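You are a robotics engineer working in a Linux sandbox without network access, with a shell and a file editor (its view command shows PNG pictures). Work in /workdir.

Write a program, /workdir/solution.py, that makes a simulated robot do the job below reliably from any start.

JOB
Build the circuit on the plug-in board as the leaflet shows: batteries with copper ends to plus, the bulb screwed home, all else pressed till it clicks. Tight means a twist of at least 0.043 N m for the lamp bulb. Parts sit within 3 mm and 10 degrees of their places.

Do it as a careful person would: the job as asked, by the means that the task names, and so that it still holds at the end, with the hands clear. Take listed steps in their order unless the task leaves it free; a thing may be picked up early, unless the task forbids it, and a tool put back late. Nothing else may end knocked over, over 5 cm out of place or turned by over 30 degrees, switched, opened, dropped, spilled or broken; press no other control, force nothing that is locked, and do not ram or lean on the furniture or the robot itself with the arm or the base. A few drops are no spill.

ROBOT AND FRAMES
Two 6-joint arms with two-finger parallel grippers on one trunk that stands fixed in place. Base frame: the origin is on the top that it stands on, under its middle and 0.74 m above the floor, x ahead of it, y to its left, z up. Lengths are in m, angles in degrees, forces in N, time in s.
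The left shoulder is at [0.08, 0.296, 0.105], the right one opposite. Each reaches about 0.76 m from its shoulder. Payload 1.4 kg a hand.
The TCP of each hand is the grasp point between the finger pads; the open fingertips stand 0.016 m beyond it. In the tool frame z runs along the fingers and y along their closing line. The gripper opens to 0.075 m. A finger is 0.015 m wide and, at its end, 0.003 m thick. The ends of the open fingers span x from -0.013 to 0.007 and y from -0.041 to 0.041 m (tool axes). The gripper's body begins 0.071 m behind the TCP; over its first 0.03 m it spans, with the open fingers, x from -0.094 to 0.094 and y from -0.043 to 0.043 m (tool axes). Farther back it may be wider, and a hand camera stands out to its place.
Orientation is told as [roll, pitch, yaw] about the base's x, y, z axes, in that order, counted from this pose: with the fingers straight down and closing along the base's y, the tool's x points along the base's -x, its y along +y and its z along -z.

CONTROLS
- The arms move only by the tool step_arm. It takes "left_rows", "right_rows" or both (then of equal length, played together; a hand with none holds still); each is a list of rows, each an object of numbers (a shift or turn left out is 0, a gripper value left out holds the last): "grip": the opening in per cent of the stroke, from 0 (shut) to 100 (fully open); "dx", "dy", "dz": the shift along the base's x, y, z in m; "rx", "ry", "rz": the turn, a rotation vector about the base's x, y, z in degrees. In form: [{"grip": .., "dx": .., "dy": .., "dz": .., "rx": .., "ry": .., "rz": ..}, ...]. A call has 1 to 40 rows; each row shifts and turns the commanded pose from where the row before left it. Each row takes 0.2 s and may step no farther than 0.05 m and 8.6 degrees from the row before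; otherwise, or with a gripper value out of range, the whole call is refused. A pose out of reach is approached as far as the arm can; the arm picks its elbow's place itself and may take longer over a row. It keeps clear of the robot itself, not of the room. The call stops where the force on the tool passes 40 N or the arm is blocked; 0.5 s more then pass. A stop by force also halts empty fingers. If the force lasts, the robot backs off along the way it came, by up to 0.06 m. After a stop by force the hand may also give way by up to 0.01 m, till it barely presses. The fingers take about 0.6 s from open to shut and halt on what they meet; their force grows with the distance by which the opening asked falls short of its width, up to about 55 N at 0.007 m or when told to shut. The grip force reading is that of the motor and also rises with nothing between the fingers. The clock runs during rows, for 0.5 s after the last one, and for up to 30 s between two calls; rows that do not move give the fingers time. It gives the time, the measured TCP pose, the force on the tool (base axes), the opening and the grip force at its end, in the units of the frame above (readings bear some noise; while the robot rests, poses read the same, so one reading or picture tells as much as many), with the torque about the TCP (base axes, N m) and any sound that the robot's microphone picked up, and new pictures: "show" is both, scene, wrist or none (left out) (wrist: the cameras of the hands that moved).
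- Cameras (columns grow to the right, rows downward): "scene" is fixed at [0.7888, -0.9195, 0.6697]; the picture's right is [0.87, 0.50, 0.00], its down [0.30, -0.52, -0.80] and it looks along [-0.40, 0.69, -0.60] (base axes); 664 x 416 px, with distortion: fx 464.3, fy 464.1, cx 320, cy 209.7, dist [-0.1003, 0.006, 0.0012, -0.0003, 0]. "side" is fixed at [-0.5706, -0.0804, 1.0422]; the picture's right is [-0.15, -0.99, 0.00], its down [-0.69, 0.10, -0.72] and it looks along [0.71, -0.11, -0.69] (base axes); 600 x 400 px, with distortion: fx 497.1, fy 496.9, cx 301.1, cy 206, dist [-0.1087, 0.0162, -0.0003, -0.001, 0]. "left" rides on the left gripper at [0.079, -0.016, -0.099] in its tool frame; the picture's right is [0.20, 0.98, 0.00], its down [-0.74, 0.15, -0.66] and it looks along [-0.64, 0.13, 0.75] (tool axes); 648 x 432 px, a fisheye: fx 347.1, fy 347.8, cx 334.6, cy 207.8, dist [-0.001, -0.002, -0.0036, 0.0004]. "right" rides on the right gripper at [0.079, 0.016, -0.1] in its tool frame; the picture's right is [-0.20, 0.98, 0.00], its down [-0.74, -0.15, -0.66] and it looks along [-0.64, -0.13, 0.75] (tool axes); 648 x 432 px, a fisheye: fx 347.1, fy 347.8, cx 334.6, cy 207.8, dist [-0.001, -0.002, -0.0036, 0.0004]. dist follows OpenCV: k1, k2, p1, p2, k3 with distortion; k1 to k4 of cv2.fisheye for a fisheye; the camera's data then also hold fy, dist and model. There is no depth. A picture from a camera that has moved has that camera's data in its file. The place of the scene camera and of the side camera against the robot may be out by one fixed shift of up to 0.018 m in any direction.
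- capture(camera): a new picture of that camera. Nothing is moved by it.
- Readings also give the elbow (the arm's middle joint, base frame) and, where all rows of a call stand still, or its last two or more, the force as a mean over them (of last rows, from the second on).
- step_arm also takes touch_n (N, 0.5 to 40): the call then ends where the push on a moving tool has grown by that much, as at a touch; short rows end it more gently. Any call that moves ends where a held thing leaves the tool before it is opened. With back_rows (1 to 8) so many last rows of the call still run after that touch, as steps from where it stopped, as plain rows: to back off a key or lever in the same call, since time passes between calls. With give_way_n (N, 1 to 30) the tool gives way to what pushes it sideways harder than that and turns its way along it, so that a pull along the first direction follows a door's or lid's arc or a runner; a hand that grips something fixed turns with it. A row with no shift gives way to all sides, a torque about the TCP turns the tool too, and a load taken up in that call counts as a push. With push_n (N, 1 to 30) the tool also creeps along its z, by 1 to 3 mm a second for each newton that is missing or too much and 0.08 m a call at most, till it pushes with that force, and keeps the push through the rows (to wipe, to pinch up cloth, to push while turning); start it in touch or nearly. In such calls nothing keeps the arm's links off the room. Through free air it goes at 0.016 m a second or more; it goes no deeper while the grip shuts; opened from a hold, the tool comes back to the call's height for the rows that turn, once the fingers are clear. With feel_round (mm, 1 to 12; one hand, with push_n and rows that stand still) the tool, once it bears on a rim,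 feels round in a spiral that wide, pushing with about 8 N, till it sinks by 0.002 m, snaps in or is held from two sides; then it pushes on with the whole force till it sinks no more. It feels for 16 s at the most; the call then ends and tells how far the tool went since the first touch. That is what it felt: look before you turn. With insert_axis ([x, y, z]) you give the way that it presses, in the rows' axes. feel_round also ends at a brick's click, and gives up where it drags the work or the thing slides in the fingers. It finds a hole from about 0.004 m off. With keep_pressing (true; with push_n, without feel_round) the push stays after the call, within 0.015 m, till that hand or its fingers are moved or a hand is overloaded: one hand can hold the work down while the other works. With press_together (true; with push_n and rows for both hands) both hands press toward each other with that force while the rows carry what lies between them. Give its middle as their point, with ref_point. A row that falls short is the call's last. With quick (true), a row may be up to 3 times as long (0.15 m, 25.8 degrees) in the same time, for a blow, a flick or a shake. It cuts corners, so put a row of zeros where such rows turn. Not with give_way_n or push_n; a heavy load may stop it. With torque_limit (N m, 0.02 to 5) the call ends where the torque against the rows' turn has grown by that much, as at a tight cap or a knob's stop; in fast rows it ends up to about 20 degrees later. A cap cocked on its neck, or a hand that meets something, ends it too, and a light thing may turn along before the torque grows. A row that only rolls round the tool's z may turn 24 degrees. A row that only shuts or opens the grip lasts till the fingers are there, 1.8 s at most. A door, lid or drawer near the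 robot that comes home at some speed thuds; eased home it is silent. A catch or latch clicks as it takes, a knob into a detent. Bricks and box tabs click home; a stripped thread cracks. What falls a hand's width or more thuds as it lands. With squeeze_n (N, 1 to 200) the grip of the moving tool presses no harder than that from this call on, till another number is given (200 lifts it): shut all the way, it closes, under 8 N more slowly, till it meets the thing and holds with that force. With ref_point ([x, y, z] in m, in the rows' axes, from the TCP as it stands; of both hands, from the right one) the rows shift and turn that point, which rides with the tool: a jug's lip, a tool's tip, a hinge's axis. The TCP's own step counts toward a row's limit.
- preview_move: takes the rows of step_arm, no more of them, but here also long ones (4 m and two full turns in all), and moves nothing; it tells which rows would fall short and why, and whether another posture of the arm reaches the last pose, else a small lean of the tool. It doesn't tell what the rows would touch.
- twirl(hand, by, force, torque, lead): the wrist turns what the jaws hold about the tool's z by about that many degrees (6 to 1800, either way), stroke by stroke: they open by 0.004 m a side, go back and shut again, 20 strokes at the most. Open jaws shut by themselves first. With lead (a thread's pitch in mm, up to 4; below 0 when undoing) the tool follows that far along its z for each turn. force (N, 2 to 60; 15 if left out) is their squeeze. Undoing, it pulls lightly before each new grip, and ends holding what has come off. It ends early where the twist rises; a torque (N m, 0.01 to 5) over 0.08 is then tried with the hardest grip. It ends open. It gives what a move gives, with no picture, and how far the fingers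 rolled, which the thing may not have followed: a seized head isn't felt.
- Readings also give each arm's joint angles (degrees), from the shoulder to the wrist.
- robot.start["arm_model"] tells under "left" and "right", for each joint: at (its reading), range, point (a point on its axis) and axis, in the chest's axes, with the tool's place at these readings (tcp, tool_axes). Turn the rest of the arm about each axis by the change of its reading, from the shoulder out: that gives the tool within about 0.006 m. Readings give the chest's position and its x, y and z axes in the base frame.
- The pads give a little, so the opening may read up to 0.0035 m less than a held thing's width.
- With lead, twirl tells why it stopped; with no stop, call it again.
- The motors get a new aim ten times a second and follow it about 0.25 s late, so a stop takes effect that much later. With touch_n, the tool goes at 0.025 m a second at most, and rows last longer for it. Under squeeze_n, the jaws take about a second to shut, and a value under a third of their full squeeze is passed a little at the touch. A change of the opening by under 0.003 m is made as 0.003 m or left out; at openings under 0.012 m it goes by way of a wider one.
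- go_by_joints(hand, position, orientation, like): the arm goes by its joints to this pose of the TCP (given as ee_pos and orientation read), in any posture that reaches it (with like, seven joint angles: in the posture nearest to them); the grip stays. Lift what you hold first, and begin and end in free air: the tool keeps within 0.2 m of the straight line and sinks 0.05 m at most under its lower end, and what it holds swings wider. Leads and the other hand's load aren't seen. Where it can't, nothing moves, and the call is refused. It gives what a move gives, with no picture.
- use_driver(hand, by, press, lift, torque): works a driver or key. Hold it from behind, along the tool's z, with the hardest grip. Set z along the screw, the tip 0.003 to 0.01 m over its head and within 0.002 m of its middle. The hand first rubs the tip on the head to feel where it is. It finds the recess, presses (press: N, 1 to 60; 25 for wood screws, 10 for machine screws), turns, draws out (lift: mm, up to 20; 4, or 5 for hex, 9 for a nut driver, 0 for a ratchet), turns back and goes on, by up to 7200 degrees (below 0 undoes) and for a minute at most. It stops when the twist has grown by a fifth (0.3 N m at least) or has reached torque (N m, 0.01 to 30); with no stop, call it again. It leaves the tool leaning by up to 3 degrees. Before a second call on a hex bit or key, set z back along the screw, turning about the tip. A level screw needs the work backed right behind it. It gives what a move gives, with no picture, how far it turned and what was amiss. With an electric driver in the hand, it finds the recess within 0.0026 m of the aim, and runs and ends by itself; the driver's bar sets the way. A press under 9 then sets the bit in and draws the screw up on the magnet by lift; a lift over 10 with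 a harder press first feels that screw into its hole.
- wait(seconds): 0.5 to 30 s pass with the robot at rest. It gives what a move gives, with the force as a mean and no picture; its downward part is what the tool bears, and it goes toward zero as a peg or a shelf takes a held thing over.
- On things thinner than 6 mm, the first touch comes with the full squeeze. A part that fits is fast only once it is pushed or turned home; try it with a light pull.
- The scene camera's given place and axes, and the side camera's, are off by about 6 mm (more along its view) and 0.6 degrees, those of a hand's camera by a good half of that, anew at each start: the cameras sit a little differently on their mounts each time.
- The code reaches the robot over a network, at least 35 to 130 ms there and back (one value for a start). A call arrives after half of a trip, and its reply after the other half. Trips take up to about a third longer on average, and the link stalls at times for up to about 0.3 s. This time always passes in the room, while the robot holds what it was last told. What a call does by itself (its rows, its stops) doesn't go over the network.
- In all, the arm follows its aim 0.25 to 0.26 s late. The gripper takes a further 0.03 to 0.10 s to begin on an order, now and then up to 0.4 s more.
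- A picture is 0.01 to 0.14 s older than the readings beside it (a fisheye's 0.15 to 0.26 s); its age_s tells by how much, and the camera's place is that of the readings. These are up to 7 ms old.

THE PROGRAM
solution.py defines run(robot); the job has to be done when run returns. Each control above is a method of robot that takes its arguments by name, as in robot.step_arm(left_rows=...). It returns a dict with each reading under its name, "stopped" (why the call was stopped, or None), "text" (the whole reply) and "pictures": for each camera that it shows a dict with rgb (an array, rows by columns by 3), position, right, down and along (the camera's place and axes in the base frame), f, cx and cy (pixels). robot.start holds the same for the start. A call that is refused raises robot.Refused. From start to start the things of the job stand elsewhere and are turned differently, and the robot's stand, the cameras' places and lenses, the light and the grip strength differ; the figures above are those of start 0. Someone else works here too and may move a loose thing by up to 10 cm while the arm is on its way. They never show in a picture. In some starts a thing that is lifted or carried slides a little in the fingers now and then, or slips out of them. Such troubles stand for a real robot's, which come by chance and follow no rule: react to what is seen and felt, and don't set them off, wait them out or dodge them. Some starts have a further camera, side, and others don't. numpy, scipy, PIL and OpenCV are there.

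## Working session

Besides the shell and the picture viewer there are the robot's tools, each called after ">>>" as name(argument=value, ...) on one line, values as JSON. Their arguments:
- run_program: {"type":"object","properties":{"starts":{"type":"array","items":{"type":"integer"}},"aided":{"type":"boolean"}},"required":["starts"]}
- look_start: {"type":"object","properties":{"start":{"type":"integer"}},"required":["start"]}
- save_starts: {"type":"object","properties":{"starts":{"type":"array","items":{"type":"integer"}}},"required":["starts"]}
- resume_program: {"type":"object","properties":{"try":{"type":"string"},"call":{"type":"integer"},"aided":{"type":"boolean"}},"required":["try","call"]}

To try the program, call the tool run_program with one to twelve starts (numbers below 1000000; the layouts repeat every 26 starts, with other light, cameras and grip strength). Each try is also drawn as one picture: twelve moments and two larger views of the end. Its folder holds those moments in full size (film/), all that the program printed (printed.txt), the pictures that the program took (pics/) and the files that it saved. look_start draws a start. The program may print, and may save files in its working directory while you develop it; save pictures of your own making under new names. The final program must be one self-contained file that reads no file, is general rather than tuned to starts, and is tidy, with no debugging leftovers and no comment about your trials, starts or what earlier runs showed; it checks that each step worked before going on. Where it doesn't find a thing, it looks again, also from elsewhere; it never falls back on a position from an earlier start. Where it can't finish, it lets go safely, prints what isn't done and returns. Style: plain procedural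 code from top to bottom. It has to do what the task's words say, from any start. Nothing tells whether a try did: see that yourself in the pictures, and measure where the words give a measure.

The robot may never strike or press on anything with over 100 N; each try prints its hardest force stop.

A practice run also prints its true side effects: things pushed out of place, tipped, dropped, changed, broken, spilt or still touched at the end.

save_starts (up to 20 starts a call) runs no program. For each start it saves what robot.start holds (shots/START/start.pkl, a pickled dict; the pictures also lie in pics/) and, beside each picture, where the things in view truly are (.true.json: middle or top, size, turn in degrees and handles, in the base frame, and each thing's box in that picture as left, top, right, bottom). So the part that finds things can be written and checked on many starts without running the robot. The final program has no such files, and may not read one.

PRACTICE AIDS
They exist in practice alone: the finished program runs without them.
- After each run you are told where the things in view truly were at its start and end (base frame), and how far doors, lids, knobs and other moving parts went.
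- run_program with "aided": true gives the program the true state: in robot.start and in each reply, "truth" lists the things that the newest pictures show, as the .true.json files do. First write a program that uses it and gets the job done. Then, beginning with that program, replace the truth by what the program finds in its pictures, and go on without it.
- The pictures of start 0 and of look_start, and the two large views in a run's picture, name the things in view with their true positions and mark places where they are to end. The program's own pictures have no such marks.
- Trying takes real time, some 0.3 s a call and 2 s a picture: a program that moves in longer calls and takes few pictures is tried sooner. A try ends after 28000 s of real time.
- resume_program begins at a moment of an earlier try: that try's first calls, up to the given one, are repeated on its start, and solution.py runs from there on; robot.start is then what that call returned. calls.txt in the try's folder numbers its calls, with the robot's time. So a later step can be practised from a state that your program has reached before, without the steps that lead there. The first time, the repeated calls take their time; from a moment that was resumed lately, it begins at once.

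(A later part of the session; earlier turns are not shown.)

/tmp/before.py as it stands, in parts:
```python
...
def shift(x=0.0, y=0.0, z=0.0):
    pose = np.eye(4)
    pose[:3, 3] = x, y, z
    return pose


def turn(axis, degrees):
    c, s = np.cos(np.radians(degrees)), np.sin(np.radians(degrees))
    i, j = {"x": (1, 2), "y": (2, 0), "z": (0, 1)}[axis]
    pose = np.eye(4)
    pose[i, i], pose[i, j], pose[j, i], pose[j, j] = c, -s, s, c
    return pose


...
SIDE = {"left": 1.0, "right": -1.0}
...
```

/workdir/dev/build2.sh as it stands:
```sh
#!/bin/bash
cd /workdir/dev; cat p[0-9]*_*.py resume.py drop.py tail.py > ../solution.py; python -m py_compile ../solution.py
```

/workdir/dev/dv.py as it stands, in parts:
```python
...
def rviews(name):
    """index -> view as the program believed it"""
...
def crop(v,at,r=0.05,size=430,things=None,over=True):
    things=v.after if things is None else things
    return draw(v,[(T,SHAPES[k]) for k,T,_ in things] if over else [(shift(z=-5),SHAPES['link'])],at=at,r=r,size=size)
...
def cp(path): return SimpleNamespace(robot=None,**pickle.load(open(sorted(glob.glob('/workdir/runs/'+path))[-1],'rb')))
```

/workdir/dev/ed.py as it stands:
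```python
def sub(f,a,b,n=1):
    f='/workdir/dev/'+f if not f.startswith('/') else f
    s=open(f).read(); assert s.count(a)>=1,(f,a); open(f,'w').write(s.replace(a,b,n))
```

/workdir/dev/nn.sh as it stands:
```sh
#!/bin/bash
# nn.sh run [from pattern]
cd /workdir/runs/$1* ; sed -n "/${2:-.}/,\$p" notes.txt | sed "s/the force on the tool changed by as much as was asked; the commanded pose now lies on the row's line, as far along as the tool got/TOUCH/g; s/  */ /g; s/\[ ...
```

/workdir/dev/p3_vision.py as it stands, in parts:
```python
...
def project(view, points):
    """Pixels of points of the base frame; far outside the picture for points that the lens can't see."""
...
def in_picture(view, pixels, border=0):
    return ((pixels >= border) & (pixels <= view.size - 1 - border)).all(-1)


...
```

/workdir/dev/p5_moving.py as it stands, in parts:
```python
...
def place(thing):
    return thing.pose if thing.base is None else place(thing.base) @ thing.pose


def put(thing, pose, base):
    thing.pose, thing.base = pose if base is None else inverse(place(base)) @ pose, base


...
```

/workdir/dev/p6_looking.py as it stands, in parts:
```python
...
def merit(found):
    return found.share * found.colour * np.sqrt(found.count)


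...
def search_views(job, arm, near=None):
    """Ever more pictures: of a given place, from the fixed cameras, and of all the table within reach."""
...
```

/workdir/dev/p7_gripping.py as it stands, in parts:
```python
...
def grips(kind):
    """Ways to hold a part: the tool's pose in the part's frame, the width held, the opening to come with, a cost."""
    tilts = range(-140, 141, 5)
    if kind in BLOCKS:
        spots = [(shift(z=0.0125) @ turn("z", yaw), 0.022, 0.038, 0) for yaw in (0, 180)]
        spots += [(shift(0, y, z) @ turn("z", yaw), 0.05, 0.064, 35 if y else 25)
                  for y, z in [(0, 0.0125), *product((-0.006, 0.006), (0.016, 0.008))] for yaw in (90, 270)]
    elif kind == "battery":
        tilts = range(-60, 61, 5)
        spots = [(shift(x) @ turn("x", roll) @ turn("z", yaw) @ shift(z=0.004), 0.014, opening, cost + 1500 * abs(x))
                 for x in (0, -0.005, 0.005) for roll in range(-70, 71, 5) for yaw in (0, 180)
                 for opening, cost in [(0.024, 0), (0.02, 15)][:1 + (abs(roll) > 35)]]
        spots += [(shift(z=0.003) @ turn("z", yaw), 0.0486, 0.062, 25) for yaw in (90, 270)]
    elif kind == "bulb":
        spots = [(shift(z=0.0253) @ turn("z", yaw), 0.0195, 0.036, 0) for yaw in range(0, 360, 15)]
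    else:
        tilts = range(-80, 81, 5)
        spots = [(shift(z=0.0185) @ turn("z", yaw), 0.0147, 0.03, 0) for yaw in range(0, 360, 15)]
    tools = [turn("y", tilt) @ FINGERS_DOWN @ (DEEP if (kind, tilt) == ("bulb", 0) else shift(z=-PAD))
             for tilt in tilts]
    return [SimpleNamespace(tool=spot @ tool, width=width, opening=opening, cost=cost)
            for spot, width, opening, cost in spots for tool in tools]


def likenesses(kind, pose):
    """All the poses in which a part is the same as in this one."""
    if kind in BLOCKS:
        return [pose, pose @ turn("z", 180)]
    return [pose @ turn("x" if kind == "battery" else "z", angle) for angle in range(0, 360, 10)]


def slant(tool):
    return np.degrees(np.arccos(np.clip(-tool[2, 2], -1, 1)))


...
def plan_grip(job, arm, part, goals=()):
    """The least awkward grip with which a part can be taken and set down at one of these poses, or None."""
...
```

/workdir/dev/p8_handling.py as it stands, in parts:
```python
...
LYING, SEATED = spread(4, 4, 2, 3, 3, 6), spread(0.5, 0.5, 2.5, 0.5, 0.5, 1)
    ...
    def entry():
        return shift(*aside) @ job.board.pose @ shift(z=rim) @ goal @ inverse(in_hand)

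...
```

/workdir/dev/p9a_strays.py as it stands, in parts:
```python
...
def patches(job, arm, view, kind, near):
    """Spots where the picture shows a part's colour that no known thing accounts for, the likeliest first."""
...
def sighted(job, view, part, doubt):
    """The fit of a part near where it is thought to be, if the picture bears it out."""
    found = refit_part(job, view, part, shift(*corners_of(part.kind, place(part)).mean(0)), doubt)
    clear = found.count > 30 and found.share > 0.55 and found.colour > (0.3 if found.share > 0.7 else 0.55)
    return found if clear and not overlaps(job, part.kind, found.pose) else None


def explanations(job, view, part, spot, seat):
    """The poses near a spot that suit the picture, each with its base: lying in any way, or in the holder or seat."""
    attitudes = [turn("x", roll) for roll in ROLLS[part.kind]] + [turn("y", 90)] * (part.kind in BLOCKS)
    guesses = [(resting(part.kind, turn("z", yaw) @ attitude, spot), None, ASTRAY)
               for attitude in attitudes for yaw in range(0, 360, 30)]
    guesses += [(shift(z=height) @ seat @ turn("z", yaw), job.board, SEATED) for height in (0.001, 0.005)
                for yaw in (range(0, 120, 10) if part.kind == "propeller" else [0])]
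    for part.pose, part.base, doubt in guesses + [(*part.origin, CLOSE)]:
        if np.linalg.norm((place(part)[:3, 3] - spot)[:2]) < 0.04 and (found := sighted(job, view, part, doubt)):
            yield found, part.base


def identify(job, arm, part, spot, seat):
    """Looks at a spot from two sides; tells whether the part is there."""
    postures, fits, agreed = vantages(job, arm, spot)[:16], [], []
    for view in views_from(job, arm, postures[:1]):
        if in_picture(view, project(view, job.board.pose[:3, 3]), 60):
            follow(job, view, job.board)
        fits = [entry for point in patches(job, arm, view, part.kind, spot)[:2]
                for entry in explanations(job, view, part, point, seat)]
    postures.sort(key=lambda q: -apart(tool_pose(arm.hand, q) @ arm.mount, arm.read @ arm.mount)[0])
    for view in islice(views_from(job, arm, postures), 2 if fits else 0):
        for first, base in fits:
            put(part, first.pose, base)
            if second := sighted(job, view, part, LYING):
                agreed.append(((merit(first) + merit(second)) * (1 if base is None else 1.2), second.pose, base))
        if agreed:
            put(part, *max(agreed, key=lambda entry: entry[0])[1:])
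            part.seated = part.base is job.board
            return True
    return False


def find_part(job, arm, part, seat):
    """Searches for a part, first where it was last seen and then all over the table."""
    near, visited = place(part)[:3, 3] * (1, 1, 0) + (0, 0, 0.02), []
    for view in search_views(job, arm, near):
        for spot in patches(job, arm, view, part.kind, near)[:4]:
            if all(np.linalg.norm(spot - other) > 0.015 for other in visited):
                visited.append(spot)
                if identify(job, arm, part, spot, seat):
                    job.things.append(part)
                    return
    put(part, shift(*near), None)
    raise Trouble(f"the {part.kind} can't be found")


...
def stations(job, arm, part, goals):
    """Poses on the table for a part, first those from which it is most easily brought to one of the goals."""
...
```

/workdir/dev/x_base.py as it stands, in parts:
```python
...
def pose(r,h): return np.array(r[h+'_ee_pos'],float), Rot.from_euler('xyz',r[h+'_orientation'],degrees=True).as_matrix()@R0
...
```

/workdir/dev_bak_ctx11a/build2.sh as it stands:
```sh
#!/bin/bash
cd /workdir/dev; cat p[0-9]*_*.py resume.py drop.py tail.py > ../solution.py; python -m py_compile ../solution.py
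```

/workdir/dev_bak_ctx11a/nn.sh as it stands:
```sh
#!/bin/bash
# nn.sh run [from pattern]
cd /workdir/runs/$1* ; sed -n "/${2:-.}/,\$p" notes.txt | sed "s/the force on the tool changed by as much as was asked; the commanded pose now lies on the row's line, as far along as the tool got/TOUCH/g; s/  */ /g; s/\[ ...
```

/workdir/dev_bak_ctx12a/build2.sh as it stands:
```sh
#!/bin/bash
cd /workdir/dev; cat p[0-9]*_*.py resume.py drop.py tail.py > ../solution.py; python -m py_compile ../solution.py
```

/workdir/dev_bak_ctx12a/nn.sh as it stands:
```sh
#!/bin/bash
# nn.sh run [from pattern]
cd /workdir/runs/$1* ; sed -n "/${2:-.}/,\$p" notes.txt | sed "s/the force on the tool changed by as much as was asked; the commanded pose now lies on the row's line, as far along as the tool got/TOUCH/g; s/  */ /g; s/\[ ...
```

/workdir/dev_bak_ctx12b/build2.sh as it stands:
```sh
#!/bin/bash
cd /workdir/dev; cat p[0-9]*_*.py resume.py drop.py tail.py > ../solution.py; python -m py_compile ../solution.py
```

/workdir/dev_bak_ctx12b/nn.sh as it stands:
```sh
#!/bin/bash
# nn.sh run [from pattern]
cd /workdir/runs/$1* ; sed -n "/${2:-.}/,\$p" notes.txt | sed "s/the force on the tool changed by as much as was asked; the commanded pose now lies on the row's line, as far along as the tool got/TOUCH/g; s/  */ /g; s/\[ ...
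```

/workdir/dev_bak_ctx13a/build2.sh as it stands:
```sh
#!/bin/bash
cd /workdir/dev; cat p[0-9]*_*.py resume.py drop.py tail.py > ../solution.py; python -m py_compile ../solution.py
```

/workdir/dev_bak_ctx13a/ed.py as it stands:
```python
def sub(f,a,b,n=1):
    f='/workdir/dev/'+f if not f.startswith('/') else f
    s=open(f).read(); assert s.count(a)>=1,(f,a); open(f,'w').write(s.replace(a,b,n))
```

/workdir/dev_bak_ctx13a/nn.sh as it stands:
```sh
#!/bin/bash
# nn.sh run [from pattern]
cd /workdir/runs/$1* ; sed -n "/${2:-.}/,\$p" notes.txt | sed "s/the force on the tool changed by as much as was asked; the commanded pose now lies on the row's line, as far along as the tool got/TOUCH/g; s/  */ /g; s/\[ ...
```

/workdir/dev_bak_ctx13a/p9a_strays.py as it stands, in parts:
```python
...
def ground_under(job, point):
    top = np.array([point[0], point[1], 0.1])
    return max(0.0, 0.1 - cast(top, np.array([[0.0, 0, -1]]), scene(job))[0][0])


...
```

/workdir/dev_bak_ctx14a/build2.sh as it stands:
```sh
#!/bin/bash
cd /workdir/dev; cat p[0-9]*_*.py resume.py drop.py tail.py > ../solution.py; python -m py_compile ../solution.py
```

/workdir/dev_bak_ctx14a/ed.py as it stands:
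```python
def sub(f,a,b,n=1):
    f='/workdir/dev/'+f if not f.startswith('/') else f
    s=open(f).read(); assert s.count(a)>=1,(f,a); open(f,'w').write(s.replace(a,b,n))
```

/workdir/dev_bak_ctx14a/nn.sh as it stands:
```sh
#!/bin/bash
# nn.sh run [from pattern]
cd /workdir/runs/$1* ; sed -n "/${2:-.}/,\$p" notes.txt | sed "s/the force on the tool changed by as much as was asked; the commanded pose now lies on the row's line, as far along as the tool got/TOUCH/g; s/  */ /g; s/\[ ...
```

```bash
cd /workdir/dev && ls ../runs | tail -4 && ./nn.sh 048 . 150 | grep -v "stops so far" | grep -v "refit_part\|follow\|learn" | head -50
```

```text
046_start468
047_start468
047s
048_start468
0 t362 checkpoint step4
5 t368 detect small holder wrist None
5 t368 absent link True 0.99
5 t368 take Trouble: the link isn't where it was
5 t368 advance Trouble: the link isn't where it was
7 t372 patches link wrist 2 [236. -136. 0.] [95. 190. 0.]
9 t374 detect board wrist [373.15 -207.12 -0.94] -60.35 share 0.64 1240 col 0.66
9 t374 patches link wrist 1 [235. -134. 0.]
11 t381 identify link True [226.34 -131.57 13.01] tilt 90.0 None
19 t420 take link gap 49.3 miss [1.38 -0. -2.33 -0. 0.12 -0. ]
26 t432 set_down link [217.05 -330.85 10.16]
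26 t432 advance False
28 t436 patches link wrist 4 [227. -343. 0.] [273. -210. 0.] [123. -496. -0.] [117. -382. -0.]
30 t438 detect board wrist [373.77 -208.51 -0.22] -60.37 share 0.52 799 col 0.86
30 t438 patches link wrist 1 [224. -343. 0.]
32 t445 identify link True [217.82 -332.29 10.71] tilt 90.0 None
39 t456 take link gap 49.0 miss [0.79 -0. 1.19 -0. 0. -0. ]
42 t464 detect board wrist [373.73 -207.04 0.74] -60.23 share 0.63 1710 col 0.83
47 t472 move insert z 43.67 sl 54.19 n 2 F [-4.3 -2.9 5.1] T [-0.03 -0.07 -0.11]
47 t472 insert link slant 54.19 [-0.5 0.05 1.56 -0.82 0.13 0.31] F [-4.3 -2.9 5.1]
51 t476 detect board wrist [373.97 -207.09 0.45] -60.19 share 0.53 1774 col 0.88
51 t476 advance False
58 t488 take link gap 21.3 miss [0.17 0. 0.92 0. 0.1 0. ]
59 t489 move press_home z 39.53 sl 0.45 n 1 F [-1.2 0. 14.9] T [-0.08 -0.06 -0.08]
60 t489 ! play<move<w<press_home {'heard': 'snap'}
60 t490 move press_home z 37.82 sl 0.31 n 1 F [0.2 1.3 19.8] T [-0.27 0.05 -0.09]
61 t491 press_home link True [0.41 -0.31 -0. ] turn [-0.01 -0.22 -0.01] F [-2.2 1. 0. ]
64 t494 advance True
64 t494 install link DONE
64 t494 checkpoint end
```

```bash
cd /workdir/dev && rm -rf ../runs/047s && echo "041_start486/cp_step2.pkl 10" > resume.txt && echo "{2:['mid'],3:['mid'],6:['mid'],7:['mid'],9:['mid'],10:['mid']}" > drop.txt && ./build2.sh
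```

```text
(no output)
```

>>> resume_program(try="041_start486", call=105)

```text
start 486: the program ran to its end; ended at 1383 s after 650 calls; force stops 0; side effects: none; picture: runs/049_start486/film.png
truly, at the start (base frame, m): circuit board middle [0.413, -0.161, 0.02], turned -41.0 degrees; battery middle [0.747, -0.365, 0.023], turned -80.0 degrees; battery middle [0.791, -0.357, 0.023], turned -80.0 degrees; switch block middle [0.511, -0.45, 0.035], turned -37.0 degrees; link block middle [0.235, -0.078, 0.03], turned -48.0 degrees; lamp block middle [0.447, -0.402, 0.036], turned -37.0 degrees; motor block middle [0.221, 0.004, 0.048], turned -48.0 degrees; link block middle [0.495, -0.338, 0.03], turned -37.0 degrees; link block middle [0.559, -0.386, 0.03], turned -37.0 degrees; buzzer block middle [0.302, -0.018, 0.035], turned -48.0 degrees; lamp bulb middle [0.113, 0.04, 0.03], turned -35.0 degrees; toy propeller middle [0.148, 0.082, 0.023], turned -35.0 degrees; large block holder middle [0.503, -0.394, 0.013], turned -37.0 degrees; bulb holder middle [0.134, 0.07, 0.011], turned -35.0 degrees; leaflet middle [0.536, 0.069, 0.133], turned -42.0 degrees; small block holder middle [0.245, -0.022, 0.013], turned -48.0 degrees
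truly, at the end (base frame, m): circuit board middle [0.414, -0.162, 0.02], turned -41.0 degrees; battery middle [0.45, -0.102, 0.033], turned -40.0 degrees; battery middle [0.403, -0.061, 0.033], turned -41.0 degrees; switch block middle [0.51, -0.155, 0.031], turned -41.0 degrees; link block middle [0.393, -0.113, 0.026], turned 139.0 degrees; lamp block middle [0.465, -0.176, 0.032], turned -41.0 degrees; motor block middle [0.363, -0.148, 0.044], turned 140.0 degrees; link block middle [0.435, -0.211, 0.026], turned -41.0 degrees; link block middle [0.56, -0.385, 0.03], turned -37.0 degrees; buzzer block middle [0.129, -0.236, 0.021], turned 37.0 degrees; lamp bulb middle [0.113, 0.04, 0.03], turned -35.0 degrees; toy propeller middle [0.148, 0.082, 0.023], turned -35.0 degrees; large block holder middle [0.504, -0.393, 0.013], turned -37.0 degrees
the switch slipped out; trying again
the lamp slipped out; trying again
the lamp can't be found; trying again
the motor slipped out; trying again
the board isn't where it was; trying again
the buzzer slipped out; trying again
the buzzer can't be found; trying again
the buzzer can't be found; trying again
the buzzer can't be found; trying again
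the buzzer can't be found; trying again
Traceback (most recent call last):
  File "solution.py", line 2079, in run
    try: _run(_Proxy(robot))
         ~~~~^^^^^^^^^^^^^^^
  File "solution.py", line 2007, in run
    install(job, arm, kind, shift(x / 1000, y / 1000, (BOARD_TOP + z) / 1000))
    ~~~~~~~^^^^^^^^^^^^^^^^^^^^^^^^^^^^^^^^^^^^^^^^^^^^^^^^^^^^^^^^^^^^^^^^^^^
  File "<string>", line 6, in w
  File "solution.py", line 1933, in install
    find_part(job, arm, job.lost[0], seat)
    ~~~~~~~~~^^^^^^^^^^^^^^^^^^^^^^^^^^^^^
  File "solution.py", line 1718, in find_part
    raise Trouble(f"the {part.kind} can't be found")
<run_path>.Trouble: the buzzer can't be found

calls 651 pics 265 real 1561 cpu 331
```

```bash
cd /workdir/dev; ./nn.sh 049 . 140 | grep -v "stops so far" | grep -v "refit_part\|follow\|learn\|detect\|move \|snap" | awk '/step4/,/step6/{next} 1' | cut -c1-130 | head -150
```

```text
0 t186 checkpoint step2
10 t199 take switch gap 21.1 miss [-0.29 0. -0.05 0. -0.02 0. ]
12 t202 DROP mid [504.9 -446.82 120.59]
14 t204 insert Trouble: the switch slipped out
14 t204 advance Trouble: the switch slipped out
16 t206 patches switch wrist 3 [514. -449. 27.] [443. -468. 0.] [704. -127. 0.]
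18 t207 patches switch wrist 2 [516. -445. 27.] [464. -474. 0.]
20 t215 identify switch True [506.03 -442.63 28.99] tilt 0.17 large holder
27 t224 take switch gap 21.1 miss [0.68 0. 1.96 0. 0.15 0. ]
63 t260 insert switch slant 10.54 [-0.06 -0.53 6.75 0.26 -0.5 -0.06] F [0.6 0.6 0.2]
66 t264 press_home switch True [-0.27 -0.32 0.17] turn [0.3 -0.54 0.03] F [0.4 -0.6 -0.5]
69 t267 advance True
69 t267 install switch DONE
69 t267 checkpoint step3
76 t275 take lamp gap 21.1 miss [-1.25 0. -1.65 0. -0.07 0. ]
78 t278 DROP mid [442.18 -399.97 111.62]
80 t280 insert Trouble: the lamp slipped out
80 t280 advance Trouble: the lamp slipped out
82 t282 patches lamp wrist 1 [733. -345. 10.]
84 t284 patches lamp wrist 2 [741. -340. 10.] [735. -372. 10.]
84 t284 identify lamp False [441.64 -399.43 26.18] tilt 0.26 large holder
87 t292 patches lamp fixed 9 [451. -397. 26.] [593. -383. 27.] [328. -14. 26.] [535. -348. 27.]
89 t295 patches lamp wrist 2 [750. -361. 0.] [735. -327. 9.]
89 t295 identify lamp False [441.64 -399.43 26.18] tilt 0.26 large holder
91 t301 patches lamp wrist 6 [535. -351. 27.] [528. -394. 27.] [739. -356. 10.] [503. -398. 26.]
91 t301 identify lamp False [441.64 -399.43 26.18] tilt 0.26 large holder
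93 t309 patches lamp wrist 1 [277. -37. 54.]
93 t309 identify lamp False [441.64 -399.43 26.18] tilt 0.26 large holder
95 t314 patches lamp wrist 4 [520. -335. 27.] [498. -371. 26.] [728. -335. 9.] [456. -405. 26.]
95 t314 identify lamp False [441.64 -399.43 26.18] tilt 0.26 large holder
95 t314 patches lamp fixed 14 [436. -410. 26.] [521. -367. 27.] [235. -52. 26.] [475. -356. 26.]
97 t320 patches lamp wrist 1 [753. -344. 0.]
97 t320 identify lamp False [441.64 -399.43 26.18] tilt 0.26 large holder
99 t324 patches lamp wrist 6 [498. -376. 26.] [544. -356. 27.] [731. -346. 10.] [496. -315. 27.]
99 t324 identify lamp False [441.64 -399.43 26.18] tilt 0.26 large holder
101 t332 patches lamp wrist 5 [221. -36. 26.] [256. 4. 26.] [106. 36. 7.] [210. -84. 26.]
101 t332 identify lamp False [441.64 -399.43 26.18] tilt 0.26 large holder
103 t340 patches lamp wrist 3 [541. -353. 27.] [479. -307. 26.] [747. -338. -0.]
103 t340 identify lamp False [441.64 -399.43 26.18] tilt 0.26 large holder
105 t346 patches lamp wrist 1 [488. -310. 27.]
107 t347 patches lamp wrist 1 [490. -311. 27.]
107 t347 identify lamp False [441.64 -399.43 26.18] tilt 0.26 large holder
109 t351 patches lamp wrist 4 [752. -359. 0.] [515. -361. 27.] [737. -327. 0.] [777. -363. 11.]
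111 t354 patches lamp wrist 2 [742. -341. 10.] [735. -374. 10.]
111 t354 identify lamp False [441.64 -399.43 26.18] tilt 0.26 large holder
113 t358 patches lamp wrist 2 [738. -336. 10.] [572. -365. 27.]
113 t358 identify lamp False [441.64 -399.43 26.18] tilt 0.26 large holder
115 t364 patches lamp wrist 1 [738. -343. 10.]
115 t364 identify lamp False [441.64 -399.43 26.18] tilt 0.26 large holder
117 t370 patches lamp wrist 3 [415. -415. 26.] [268. -62. 26.] [245. -96. -0.]
119 t372 patches lamp wrist 2 [758. -365. 0.] [746. -327. 0.]
119 t372 identify lamp False [441.64 -399.43 26.18] tilt 0.26 large holder
121 t378 patches lamp wrist 8 [270. -37. 54.] [230. -49. 26.] [110. 35. 7.] [214. -87. 26.]
121 t378 identify lamp False [441.64 -399.43 26.18] tilt 0.26 large holder
123 t384 patches lamp wrist 8 [263. -11. 26.] [236. -54. 26.] [109. 33. 7.] [215. -92. 26.]
123 t384 identify lamp False [441.64 -399.43 26.18] tilt 0.26 large holder
125 t392 patches lamp wrist 2 [434. -390. 26.] [742. -334. 0.]
127 t394 patches lamp wrist 2 [749. -342. 0.] [532. -350. 27.]
127 t394 identify lamp False [441.64 -399.43 26.18] tilt 0.26 large holder
129 t400 patches lamp wrist 5 [560. -357. 27.] [728. -334. 10.] [492. -461. 26.] [541. -388. 27.]
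131 t401 patches lamp wrist 4 [503. -378. 26.] [520. -333. 27.] [749. -344. 0.] [462. -414. 26.]
131 t401 identify lamp False [441.64 -399.43 26.18] tilt 0.26 large holder
133 t407 patches lamp wrist 4 [735. -345. 10.] [517. -360. 27.] [468. -404. 26.] [779. -359. 11.]
133 t407 identify lamp False [441.64 -399.43 26.18] tilt 0.26 large holder
135 t412 patches lamp wrist 5 [501. -380. 26.] [528. -353. 27.] [459. -412. 26.] [748. -351. 0.]
135 t412 identify lamp False [441.64 -399.43 26.18] tilt 0.26 large holder
137 t419 patches lamp wrist 2 [736. -355. 10.] [779. -372. 11.]
139 t422 patches lamp wrist 2 [443. -385. 26.] [129. 39. 0.]
141 t425 patches lamp wrist 9 [105. 36. 7.] [206. -20. 27.] [247. -11. 46.] [137. 62. 7.]
141 t425 identify lamp False [441.64 -399.43 26.18] tilt 0.26 large holder
143 t435 patches lamp wrist 1 [439. -397. 26.]
145 t438 patches lamp wrist 4 [450. -381. 26.] [729. -346. 10.] [743. -322. 0.] [320. -34. 26.]
147 t441 patches lamp wrist 4 [523. -356. 27.] [748. -353. 0.] [741. -324. 0.] [770. -326. 10.]
147 t441 identify lamp False [441.64 -399.43 26.18] tilt 0.26 large holder
149 t447 patches lamp wrist 4 [250. 19. 27.] [288. -47. 45.] [194. -4. 27.] [152. 66. 0.]
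149 t447 identify lamp False [441.64 -399.43 26.18] tilt 0.26 large holder
151 t456 patches lamp wrist 1 [453. -446. 26.]
153 t458 patches lamp wrist 2 [751. -348. 0.] [519. -359. 27.]
153 t458 identify lamp False [441.64 -399.43 26.18] tilt 0.26 large holder
155 t466 patches lamp wrist 3 [436. -380. 26.] [108. 37. 7.] [163. 94. 7.]
157 t468 patches lamp wrist 8 [106. 40. 7.] [203. -18. 27.] [263. -8. 26.] [111. 96. 11.]
157 t468 identify lamp False [441.64 -399.43 26.18] tilt 0.26 large holder
159 t473 patches lamp wrist 10 [248. -6. 45.] [183. 11. 27.] [115. 37. 7.] [227. 44. 27.]
159 t473 identify lamp False [441.64 -399.43 26.18] tilt 0.26 large holder
161 t481 patches lamp wrist 3 [733. -340. 10.] [742. -322. 0.] [777. -330. 10.]
163 t484 patches lamp wrist 2 [733. -336. 10.] [751. -377. 0.]
163 t484 identify lamp False [441.64 -399.43 26.18] tilt 0.26 large holder
165 t491 patches lamp wrist 0
167 t497 patches lamp wrist 2 [470. -316. 0.] [279. -36. 54.]
169 t499 patches lamp wrist 0
169 t499 identify lamp False [441.64 -399.43 26.18] tilt 0.26 large holder
171 t502 patches lamp wrist 6 [301. -38. 26.] [262. 4. 26.] [227. -37. 26.] [144. 68. 0.]
171 t502 identify lamp False [441.64 -399.43 26.18] tilt 0.26 large holder
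173 t509 patches lamp wrist 7 [272. -29. 26.] [183. -77. 26.] [102. 41. 0.] [222. -40. 26.]
175 t511 patches lamp wrist 4 [263. -29. 45.] [234. -50. 26.] [110. 34. 7.] [183. 6. 27.]
175 t511 identify lamp False [441.64 -399.43 26.18] tilt 0.26 large holder
177 t518 patches lamp wrist 8 [185. -66. 0.] [200. -76. 26.] [104. 34. 7.] [204. -21. 27.]
177 t518 identify lamp False [441.64 -399.43 26.18] tilt 0.26 large holder
179 t524 patches lamp wrist 6 [223. -38. 26.] [249. 17. 27.] [108. 36. 7.] [202. -74. 26.]
179 t524 identify lamp False [441.64 -399.43 26.18] tilt 0.26 large holder
181 t531 patches lamp wrist 4 [115. 35. 7.] [204. -42. 27.] [-369. 66. 0.] [-262. 173. 0.]
183 t533 patches lamp wrist 7 [233. -49. 26.] [184. -54. 27.] [108. 35. 7.] [284. -39. 26.]
183 t533 identify lamp False [441.64 -399.43 26.18] tilt 0.26 large holder
185 t544 patches lamp wrist 3 [-399. 57. 0.] [-376. 78. 0.] [-277. 177. 0.]
185 t544 identify lamp False [441.64 -399.43 26.18] tilt 0.26 large holder
186 t544 ! play<move<w<travel {'right hand out of reach, approached as far as the arm can': "row 2 (row 2: the arm would meet the 
186 t549 identify lamp False [441.64 -399.43 26.18] tilt 0.26 large holder
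188 t556 patches lamp wrist 8 [247. 24. 27.] [284. -32. 26.] [183. 10. 27.] [218. -30. 26.]
190 t557 patches lamp wrist 5 [264. -23. 46.] [229. -46. 26.] [191. -0. 27.] [111. 40. 7.]
190 t557 identify lamp False [441.64 -399.43 26.18] tilt 0.26 large holder
192 t563 patches lamp wrist 6 [212. -28. 27.] [264. -11. 26.] [102. 36. 7.] [196. -71. 26.]
192 t563 identify lamp False [441.64 -399.43 26.18] tilt 0.26 large holder
194 t570 patches lamp wrist 7 [112. 37. 7.] [168. -5. 27.] [239. 11. 27.] [159. 91. 7.]
196 t573 patches lamp wrist 8 [179. -46. 27.] [105. 36. 7.] [228. -44. 26.] [252. -15. 44.]
196 t573 identify lamp False [441.64 -399.43 26.18] tilt 0.26 large holder
198 t578 patches lamp wrist 5 [258. -20. 46.] [223. -39. 26.] [109. 36. 7.] [190. -0. 27.]
198 t578 identify lamp False [441.64 -399.43 26.18] tilt 0.26 large holder
200 t585 patches lamp wrist 0
202 t590 patches lamp wrist 2 [730. -342. 10.] [535. -352. 27.]
204 t592 patches lamp wrist 3 [730. -336. 16.] [736. -373. 10.] [577. -369. 27.]
204 t592 identify lamp False [441.64 -399.43 26.18] tilt 0.26 large holder
206 t598 patches lamp wrist 6 [498. -375. 26.] [544. -356. 27.] [499. -319. 27.] [729. -338. 10.]
206 t598 identify lamp False [441.64 -399.43 26.18] tilt 0.26 large holder
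209 t606 patches lamp fixed 7 [452. -396. 26.] [586. -396. 0.] [330. -19. 26.] [534. -348. 27.]
211 t609 patches lamp wrist 2 [524. -356. 27.] [748. -348. 0.]
211 t609 identify lamp False [441.64 -399.43 26.18] tilt 0.26 large holder
213 t614 patches lamp wrist 5 [509. -375. 27.] [461. -413. 26.] [748. -348. 0.] [493. -311. 27.]
215 t620 identify lamp True [440.76 -395. 26.92] tilt 1.74 large holder
222 t629 take lamp gap 21.4 miss [-0.08 0. -0.12 0. 0.13 0. ]
244 t651 insert lamp slant 0.5 [-0.5 -0.99 5.25 0.04 -0.34 0.27] F [0. -0.5 0.1]
249 t657 press_home lamp True [-0.47 -0.8 -0. ] turn [0.42 0.17 -0.11] F [-1.4 -0.5 -1.8]
252 t660 advance True
252 t660 install lamp DONE
304 t727 take motor gap 21.4 miss [-0.26 -0. 1.32 0. 0.09 0. ]
306 t732 DROP mid [273.95 -75. 128.3 ]
308 t735 insert Trouble: the motor slipped out
308 t735 advance Trouble: the motor slipped out
310 t736 patches motor wrist 1 [242. -34. 26.]
312 t738 patches motor wrist 1 [240. -35. 26.]
314 t744 identify motor True [237.32 -47.87 39.1 ] tilt 90.0 None
321 t781 take motor gap 49.0 miss [-0.16 -0. 1.18 -0. 0.04 0. ]
328 t794 set_down motor [199.57 -364.45 12.8 ]
328 t794 advance False
330 t796 patches motor wrist 1 [218. -370. 0.]
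332 t797 patches motor wrist 1 [213. -367. 0.]
334 t802 identify motor True [200.51 -364.42 12.14] tilt 90.0 None
341 t811 take motor gap 49.3 miss [-0.32 0. 0.4 0. 0.21 0. ]
353 t830 insert Trouble: the board isn't where it was
353 t830 advance Trouble: the board isn't where it was
369 t862 insert motor slant 54.94 [0.28 -0.44 3.27 0.03 0.13 -0.05] F [0. 0.5 0.2]
```

```bash
cd /workdir/dev && python - <<'E'
from ed import sub
sub('p9a_strays.py','''    """The poses near a spot that suit the picture, each with its base: lying in any way, or in the holder or seat."""
''','''    """The fits near a spot that suit the picture, each with its guess: lying in any way, or in the holder or seat."""
''')
sub('p9a_strays.py','''            yield found, part.base
''','''            yield found, (part.pose, part.base)
''')
sub('p9a_strays.py','''        fits = [entry for point in patches(job, arm, view, part.kind, spot)[:2]
''','''        fits = [entry for point in [spot, *patches(job, arm, view, part.kind, spot)[:2]]
''')
sub('p9a_strays.py','''        for first, base in fits:
            put(part, first.pose, base)
            if second := sighted(job, view, part, LYING):
                agreed.append(((merit(first) + merit(second)) * (1 if base is None else 1.2), second.pose, base))
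        if agreed:
            put(part, *max(agreed, key=lambda entry: entry[0])[1:])
''','''        for first, (pose, base) in fits:
            put(part, first.pose, base)
            if second := sighted(job, view, part, LYING):
                score = merit(first) + merit(second)
                agreed.append((score, second.pose, None) if base is None else (1.2 * score, pose, base))
        if agreed:
            _, part.pose, part.base = max(agreed, key=lambda entry: entry[0])
''')
sub('p9a_strays.py','''    near, visited = place(part)[:3, 3] * (1, 1, 0) + (0, 0, 0.02), []
    for view in search_views(job, arm, near):
        for spot in patches(job, arm, view, part.kind, near)[:4]:
''','''    near, visited = np.r_[place(part)[:2, 3], ground_under(job, place(part)[:3, 3])], []
    for view in search_views(job, arm, near):
        spots = patches(job, arm, view, part.kind, near)[:4]
        for spot in [*spots[:1], near, *spots[1:]]:
''')
E
grep -n "step9\|step0" ../runs/041_start475/notes.txt ../runs/041_start488/notes.txt; sed -n '/^def identify/,/^def on_table/p' p9a_strays.py
```

```text
../runs/041_start475/notes.txt:40:41 t88 checkpoint step0
../runs/041_start475/notes.txt:304:331 t478 checkpoint step9
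../runs/041_start488/notes.txt:34:28 t70 checkpoint step0
../runs/041_start488/notes.txt:292:323 t414 checkpoint step9
def identify(job, arm, part, spot, seat):
    """Looks at a spot from two sides; tells whether the part is there."""
    postures, fits, agreed = vantages(job, arm, spot)[:16], [], []
    for view in views_from(job, arm, postures[:1]):
        if in_picture(view, project(view, job.board.pose[:3, 3]), 60):
            follow(job, view, job.board)
        fits = [entry for point in [spot, *patches(job, arm, view, part.kind, spot)[:2]]
                for entry in explanations(job, view, part, point, seat)]
    postures.sort(key=lambda q: -apart(tool_pose(arm.hand, q) @ arm.mount, arm.read @ arm.mount)[0])
    for view in islice(views_from(job, arm, postures), 2 if fits else 0):
        for first, (pose, base) in fits:
            put(part, first.pose, base)
            if second := sighted(job, view, part, LYING):
                score = merit(first) + merit(second)
                agreed.append((score, second.pose, None) if base is None else (1.2 * score, pose, base))
        if agreed:
            _, part.pose, part.base = max(agreed, key=lambda entry: entry[0])
            part.seated = part.base is job.board
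            return True
    return False


def find_part(job, arm, part, seat):
    """Searches for a part, first where it was last seen and then all over the table."""
    near, visited = np.r_[place(part)[:2, 3], ground_under(job, place(part)[:3, 3])], []
    for view in search_views(job, arm, near):
        spots = patches(job, arm, view, part.kind, near)[:4]
        for spot in [*spots[:1], near, *spots[1:]]:
            if all(np.linalg.norm(spot - other) > 0.015 for other in visited):
                visited.append(spot)
                if identify(job, arm, part, spot, seat):
                    job.things.append(part)
                    return
    put(part, shift(*near), None)
    raise Trouble(f"the {part.kind} can't be found")


def on_table(job, points):
```

```bash
cd /workdir/dev && echo "041_start488/cp_step9.pkl 10" > resume.txt && echo "{9:['mid'],10:['mid']}" > drop.txt && ./build2.sh
```

```text
(no output)
```

>>> resume_program(try="041_start488", call=323)

```text
start 488: the program ran to its end; ended at 642 s after 117 calls; force stops 0; side effects: none; picture: runs/050_start488/film.png
truly, at the start (base frame, m): circuit board middle [0.354, -0.228, 0.02], turned -25.0 degrees; battery middle [0.745, -0.38, 0.023], turned -40.0 degrees; battery middle [0.773, -0.346, 0.023], turned -40.0 degrees; switch block middle [0.512, -0.487, 0.035], turned -40.0 degrees; link block middle [0.175, -0.122, 0.03], turned -40.0 degrees; lamp block middle [0.45, -0.436, 0.036], turned -40.0 degrees; motor block middle [0.151, -0.043, 0.048], turned -40.0 degrees; link block middle [0.501, -0.375, 0.03], turned -40.0 degrees; link block middle [0.563, -0.425, 0.03], turned -40.0 degrees; buzzer block middle [0.233, -0.054, 0.035], turned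 -40.0 degrees; lamp bulb middle [0.215, 0.087, 0.03], turned -76.0 degrees; toy propeller middle [0.268, 0.096, 0.023], turned -76.0 degrees; large block holder middle [0.507, -0.431, 0.013], turned -40.0 degrees; bulb holder middle [0.249, 0.096, 0.011], turned -76.0 degrees; leaflet middle [0.6, -0.066, 0.133], turned -43.0 degrees; small block holder middle [0.178, -0.066, 0.013], turned -40.0 degrees
truly, at the end (base frame, m): circuit board middle [0.355, -0.228, 0.02], turned -25.0 degrees; battery middle [0.373, -0.16, 0.033], turned -25.0 degrees; battery middle [0.316, -0.134, 0.033], turned -25.0 degrees; switch block middle [0.446, -0.194, 0.031], turned -25.0 degrees; link block middle [0.321, -0.187, 0.026], turned 155.0 degrees; lamp block middle [0.408, -0.228, 0.032], turned -25.0 degrees; motor block middle [0.302, -0.229, 0.044], turned -25.0 degrees; link block middle [0.389, -0.269, 0.026], turned -25.0 degrees; link block middle [0.283, -0.27, 0.026], turned -25.0 degrees; buzzer block middle [0.37, -0.311, 0.031], turned 155.0 degrees; lamp bulb middle [0.315, -0.093, 0.008], turned -159.0 degrees; toy propeller middle [0.268, 0.096, 0.023], turned -76.0 degrees; small block holder middle [0.177, -0.066, 0.013], turned -41.0 degrees; leaflet middle [0.6, -0.066, 0.133], turned -43.0 degrees; bulb holder middle [0.249, 0.096, 0.011], turned -76.0 degrees; large block holder middle [0.507, -0.431, 0.013], turned -40.0 degrees
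the bulb slipped out; trying again
the bulb can't be found; trying again
the bulb can't be gripped; trying again
the bulb can't be gripped; trying again
the bulb can't be gripped; trying again
the bulb can't be gripped; trying again
 in run
    try: _run(_Proxy(robot))
         ~~~~^^^^^^^^^^^^^^^
  File "solution.py", line 2009, in run
    install(job, arm, kind, shift(x / 1000, y / 1000, (BOARD_TOP + z) / 1000))
    ~~~~~~~^^^^^^^^^^^^^^^^^^^^^^^^^^^^^^^^^^^^^^^^^^^^^^^^^^^^^^^^^^^^^^^^^^^
  File "<string>", line 6, in w
  File "solution.py", line 1937, in install
    if part := advance(job, arm, kind, seat):
               ~~~~~~~^^^^^^^^^^^^^^^^^^^^^^
  File "<string>", line 6, in w
  File "solution.py", line 1900, in advance
    part = held(job, arm)[0] if held(job, arm) else fetch(job, arm, kind, seat)
                                                    ~~~~~^^^^^^^^^^^^^^^^^^^^^^
  File "solution.py", line 1891, in fetch
    return turn_over(job, arm, part, goals)
  File "solution.py", line 1784, in turn_over
    raise Trouble(f"the {part.kind} can't be gripped")
<run_path>.Trouble: the bulb can't be gripped

calls 118 pics 56 real 303 cpu 101
```

```bash
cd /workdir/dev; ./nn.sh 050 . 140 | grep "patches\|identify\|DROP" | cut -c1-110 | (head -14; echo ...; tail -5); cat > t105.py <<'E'
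from dv import *
V=rviews('050'); ks=[k for k in sorted(V) if V[k].cam in SIDE and k>10]
job=cp('050*/cp_fail.pkl'); p=[t for t in job.things if t.kind=='bulb'][0]; print(np.round(place(p),3)); at=np.array([.318,-.096,.01])
ks=[k for k in ks if in_picture(V[k],project(V[k],at),30)]; print(ks)
ims=[crop(V[k],at,r=.07,size=400,over=k==ks[-1]) for k in ks[:2]+ks[-1:]]
cv2.imwrite('/workdir/v/a.jpg',np.hstack(ims),[1,85])
E
python t105.py
```

```text
11 t432 DROP mid [342.24 -49.75 125.28]
15 t438 patches bulb wrist 3 [316. -90. 0.] [406. -202. 22.] [392. -237. 22.]
17 t439 patches bulb wrist 3 [314. -91. 0.] [403. -202. 23.] [395. -238. 22.]
21 t444 identify bulb False [310.04 -98.08 -1. ] tilt 3.29 None
23 t446 patches bulb wrist 6 [313. -91. 0.] [403. -198. 23.] [476. 118. 0.] [427. 67. 0.]
27 t452 identify bulb False [310.12 -89.91 -1.77] tilt 4.36 None
29 t454 patches bulb wrist 3 [384. -240. 23.] [408. -203. 23.] [312. -105. 23.]
29 t454 identify bulb False [206.8 90.83 12.16] tilt 0.44 bulb holder
31 t457 patches bulb wrist 4 [384. -241. 23.] [370. -214. 23.] [407. -202. 23.] [309. -107. 23.]
31 t457 identify bulb False [206.8 90.83 12.16] tilt 0.44 bulb holder
34 t462 patches bulb fixed 23 [321. -85. 0.] [594. 74. 0.] [418. -200. 23.] [152. -487. 0.]
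36 t466 patches bulb wrist 1 [446. 360. 0.]
36 t466 identify bulb False [206.8 90.83 12.16] tilt 0.44 bulb holder
38 t472 patches bulb wrist 5 [312. -675. 0.] [64. -779. 0.] [-109. -881. 0.] [-244. -910. 0.]
...
[[ 0.443 -0.079  0.893  0.29 ]
 [ 0.896  0.053 -0.44  -0.081]
 [-0.013  0.995  0.095  0.006]
 [ 0.     0.     0.     1.   ]]
[15, 17, 19, 21, 23, 25, 27, 46, 50, 52, 54, 56, 58, 68, 70, 74, 76, 90, 100, 113, 115, 117]
```

View /workdir/v/a.jpg

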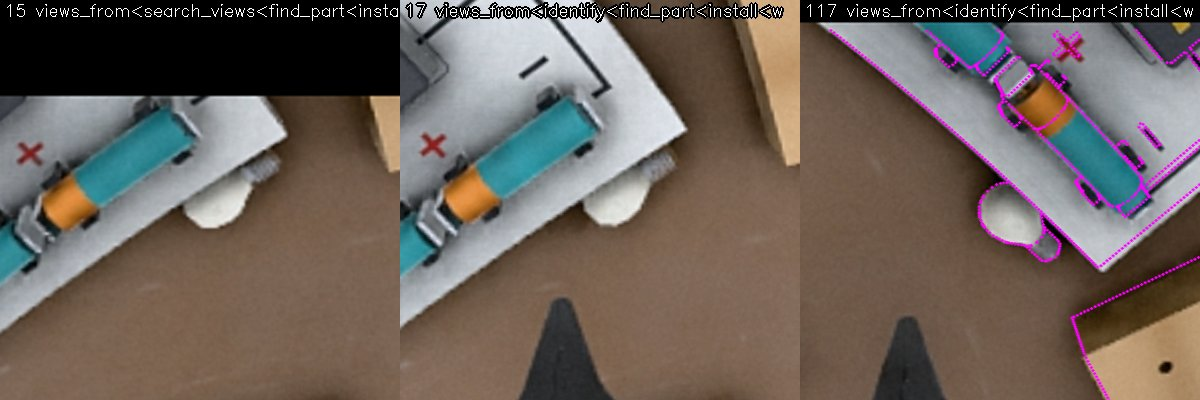

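```bash
cd /workdir/dev && python - <<'E'
from ed import sub
sub('p7_gripping.py','''        spots = [(shift(z=0.0253) @ turn("z", yaw), 0.0195, 0.036, 0) for yaw in range(0, 360, 15)]
''','''        spots = [(shift(z=0.0253) @ turn("z", yaw), 0.0195, 0.036, 0) for yaw in range(0, 360, 15)]
        spots += [(shift(z=0.018) @ turn("z", yaw) @ turn("x", roll) @ shift(z=0.004), 0.037, 0.05, 60)
                  for yaw in range(0, 360, 30) for roll in (-90, 90)]
''')
E
cat > t106.py <<'E'
from dv import *
job=cp('050*/cp_fail.pkl'); arm=job.arms['right']; p=[t for t in job.things if t.kind=='bulb'][0]; t=time.time()
g=plan_grip(job,arm,p); print(g and (g.width,g.cost,slant(place(p)@g.tool)),time.time()-t)
goals=likenesses('bulb',job.board.pose@shift(.048,.023,.043)); t=time.time(); print(plan_grip(job,arm,p,goals),time.time()-t)
t=time.time(); st=stations(job,arm,p,goals); print(time.time()-t)
for s in st[:5]:
    g=plan_grip(job,arm,p,likenesses('bulb',s)); print(np.round(s[:3,3]*1e3),g and g.cost,time.time()-t)
E
timeout 570 python t106.py
```

```text
(0.037, np.float64(75.65905222049399), np.float64(5.478405353463607)) 0.5560452938079834
None 0.8261983394622803
44.16355299949646
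[ 264. -400.    4.] 95.84062654977122 44.9117648601532
[ 174. -355.    4.] 106.49109487272725 45.682875633239746
[ 178. -351.    4.] 95.66320173099668 46.415961027145386
[ 172. -361.    4.] None 47.2937228679657
[ 262. -406.    4.] 96.22420460274289 48.08021569252014
```

```bash
cd /workdir/dev && grep -m2 "slipped" ../runs/050*/notes.txt; sed -n '334,338p' ../runs/050*/calls.txt; echo "041_start488/cp_step9.pkl 10" > resume.txt && echo "{10:['mid']}" > drop.txt && ./build2.sh
```

```text
13 t436 insert Trouble: the bulb slipped out
13 t436 advance Trouble: the bulb slipped out
334 431.7 s step_arm
335 432.8 s step_arm
336 436.2 s step_arm
337 437.6 s step_arm
338 437.6 s capture
```

>>> resume_program(try="050_start488", call=336)

```text
start 488: the program ran to its end; ended at 769 s after 218 calls; force stops 0; side effects: none; picture: runs/051_start488/film.png
truly, at the start (base frame, m): circuit board middle [0.354, -0.228, 0.02], turned -25.0 degrees; battery middle [0.745, -0.38, 0.023], turned -40.0 degrees; battery middle [0.773, -0.346, 0.023], turned -40.0 degrees; switch block middle [0.512, -0.487, 0.035], turned -40.0 degrees; link block middle [0.175, -0.122, 0.03], turned -40.0 degrees; lamp block middle [0.45, -0.436, 0.036], turned -40.0 degrees; motor block middle [0.151, -0.043, 0.048], turned -40.0 degrees; link block middle [0.501, -0.375, 0.03], turned -40.0 degrees; link block middle [0.563, -0.425, 0.03], turned -40.0 degrees; buzzer block middle [0.233, -0.054, 0.035], turned -40.0 degrees; lamp bulb middle [0.215, 0.087, 0.03], turned -76.0 degrees; toy propeller middle [0.268, 0.096, 0.023], turned -76.0 degrees; large block holder middle [0.507, -0.431, 0.013], turned -40.0 degrees; bulb holder middle [0.249, 0.096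, 0.011], turned -76.0 degrees; leaflet middle [0.6, -0.066, 0.133], turned -43.0 degrees; small block holder middle [0.178, -0.066, 0.013], turned -40.0 degrees
truly, at the end (base frame, m): circuit board middle [0.355, -0.228, 0.02], turned -25.0 degrees; battery middle [0.373, -0.16, 0.033], turned -25.0 degrees; battery middle [0.317, -0.134, 0.033], turned -25.0 degrees; switch block middle [0.446, -0.194, 0.031], turned -25.0 degrees; link block middle [0.321, -0.187, 0.026], turned 155.0 degrees; lamp block middle [0.408, -0.228, 0.032], turned -25.0 degrees; motor block middle [0.302, -0.229, 0.044], turned -25.0 degrees; link block middle [0.389, -0.269, 0.026], turned -25.0 degrees; link block middle [0.282, -0.27, 0.026], turned -25.0 degrees; buzzer block middle [0.37, -0.311, 0.031], turned 155.0 degrees; lamp bulb middle [0.408, -0.228, 0.06], turned -118.0 degrees; toy propeller middle [0.303, -0.233, 0.08], turned -76.0 degrees
the bulb isn't where it was; trying again
the propeller slipped out; trying again
calls 219 pics 35 real 510 cpu 30
```

```bash
cd /workdir/dev; echo "041_start486/cp_step0.pkl 2" > resume.txt && echo "{0:['mid'],1:['hover'],2:['hover']}" > drop.txt && ./build2.sh
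```

```text
(no output)
```

>>> resume_program(try="041_start486", call=41)

```text
start 486: the program ran to its end; ended at 681 s after 377 calls; force stops 0; side effects: none; picture: runs/052_start486/film.png
truly, at the start (base frame, m): circuit board middle [0.413, -0.161, 0.02], turned -41.0 degrees; battery middle [0.747, -0.365, 0.023], turned -80.0 degrees; battery middle [0.791, -0.357, 0.023], turned -80.0 degrees; switch block middle [0.511, -0.45, 0.035], turned -37.0 degrees; link block middle [0.235, -0.078, 0.03], turned -48.0 degrees; lamp block middle [0.447, -0.402, 0.036], turned -37.0 degrees; motor block middle [0.221, 0.004, 0.048], turned -48.0 degrees; link block middle [0.495, -0.338, 0.03], turned -37.0 degrees; link block middle [0.559, -0.386, 0.03], turned -37.0 degrees; buzzer block middle [0.302, -0.018, 0.035], turned -48.0 degrees; lamp bulb middle [0.113, 0.04, 0.03], turned -35.0 degrees; toy propeller middle [0.148, 0.082, 0.023], turned -35.0 degrees; large block holder middle [0.503, -0.394, 0.013], turned -37.0 degrees; bulb holder middle [0.134, 0.07, 0.011], turned -35.0 degrees; leaflet middle [0.536, 0.069, 0.133], turned -42.0 degrees; small block holder middle [0.245, -0.022, 0.013], turned -48.0 degrees
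truly, at the end (base frame, m): circuit board middle [0.414, -0.162, 0.02], turned -41.0 degrees; battery middle [0.449, -0.101, 0.033], turned -40.0 degrees; battery middle [0.402, -0.061, 0.033], turned -40.0 degrees; switch block middle [0.51, -0.154, 0.031], turned -40.0 degrees; link block middle [0.235, -0.078, 0.03], turned -48.0 degrees; lamp block middle [0.447, -0.402, 0.036], turned -37.0 degrees; motor block middle [0.221, 0.004, 0.048], turned -48.0 degrees; link block middle [0.495, -0.338, 0.03], turned -37.0 degrees; link block middle [0.559, -0.386, 0.03], turned -37.0 degrees; buzzer block middle [0.302, -0.018, 0.035], turned -48.0 degrees; lamp bulb middle [0.113, 0.04, 0.03], turned -35.0 degrees; toy propeller middle [0.148, 0.082, 0.023], turned -35.0 degrees
the battery slipped out; trying again
the battery has been missed; trying again
the battery has been missed; trying again
the battery has been missed; trying again
the battery slipped out; trying again
the battery has slid in the fingers; trying again
the switch slipped out; trying again
the switch doesn't enter its seat; trying again
the arm was stopped on its way; trying again
calls 378 pics 108 real 820 cpu 149
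```

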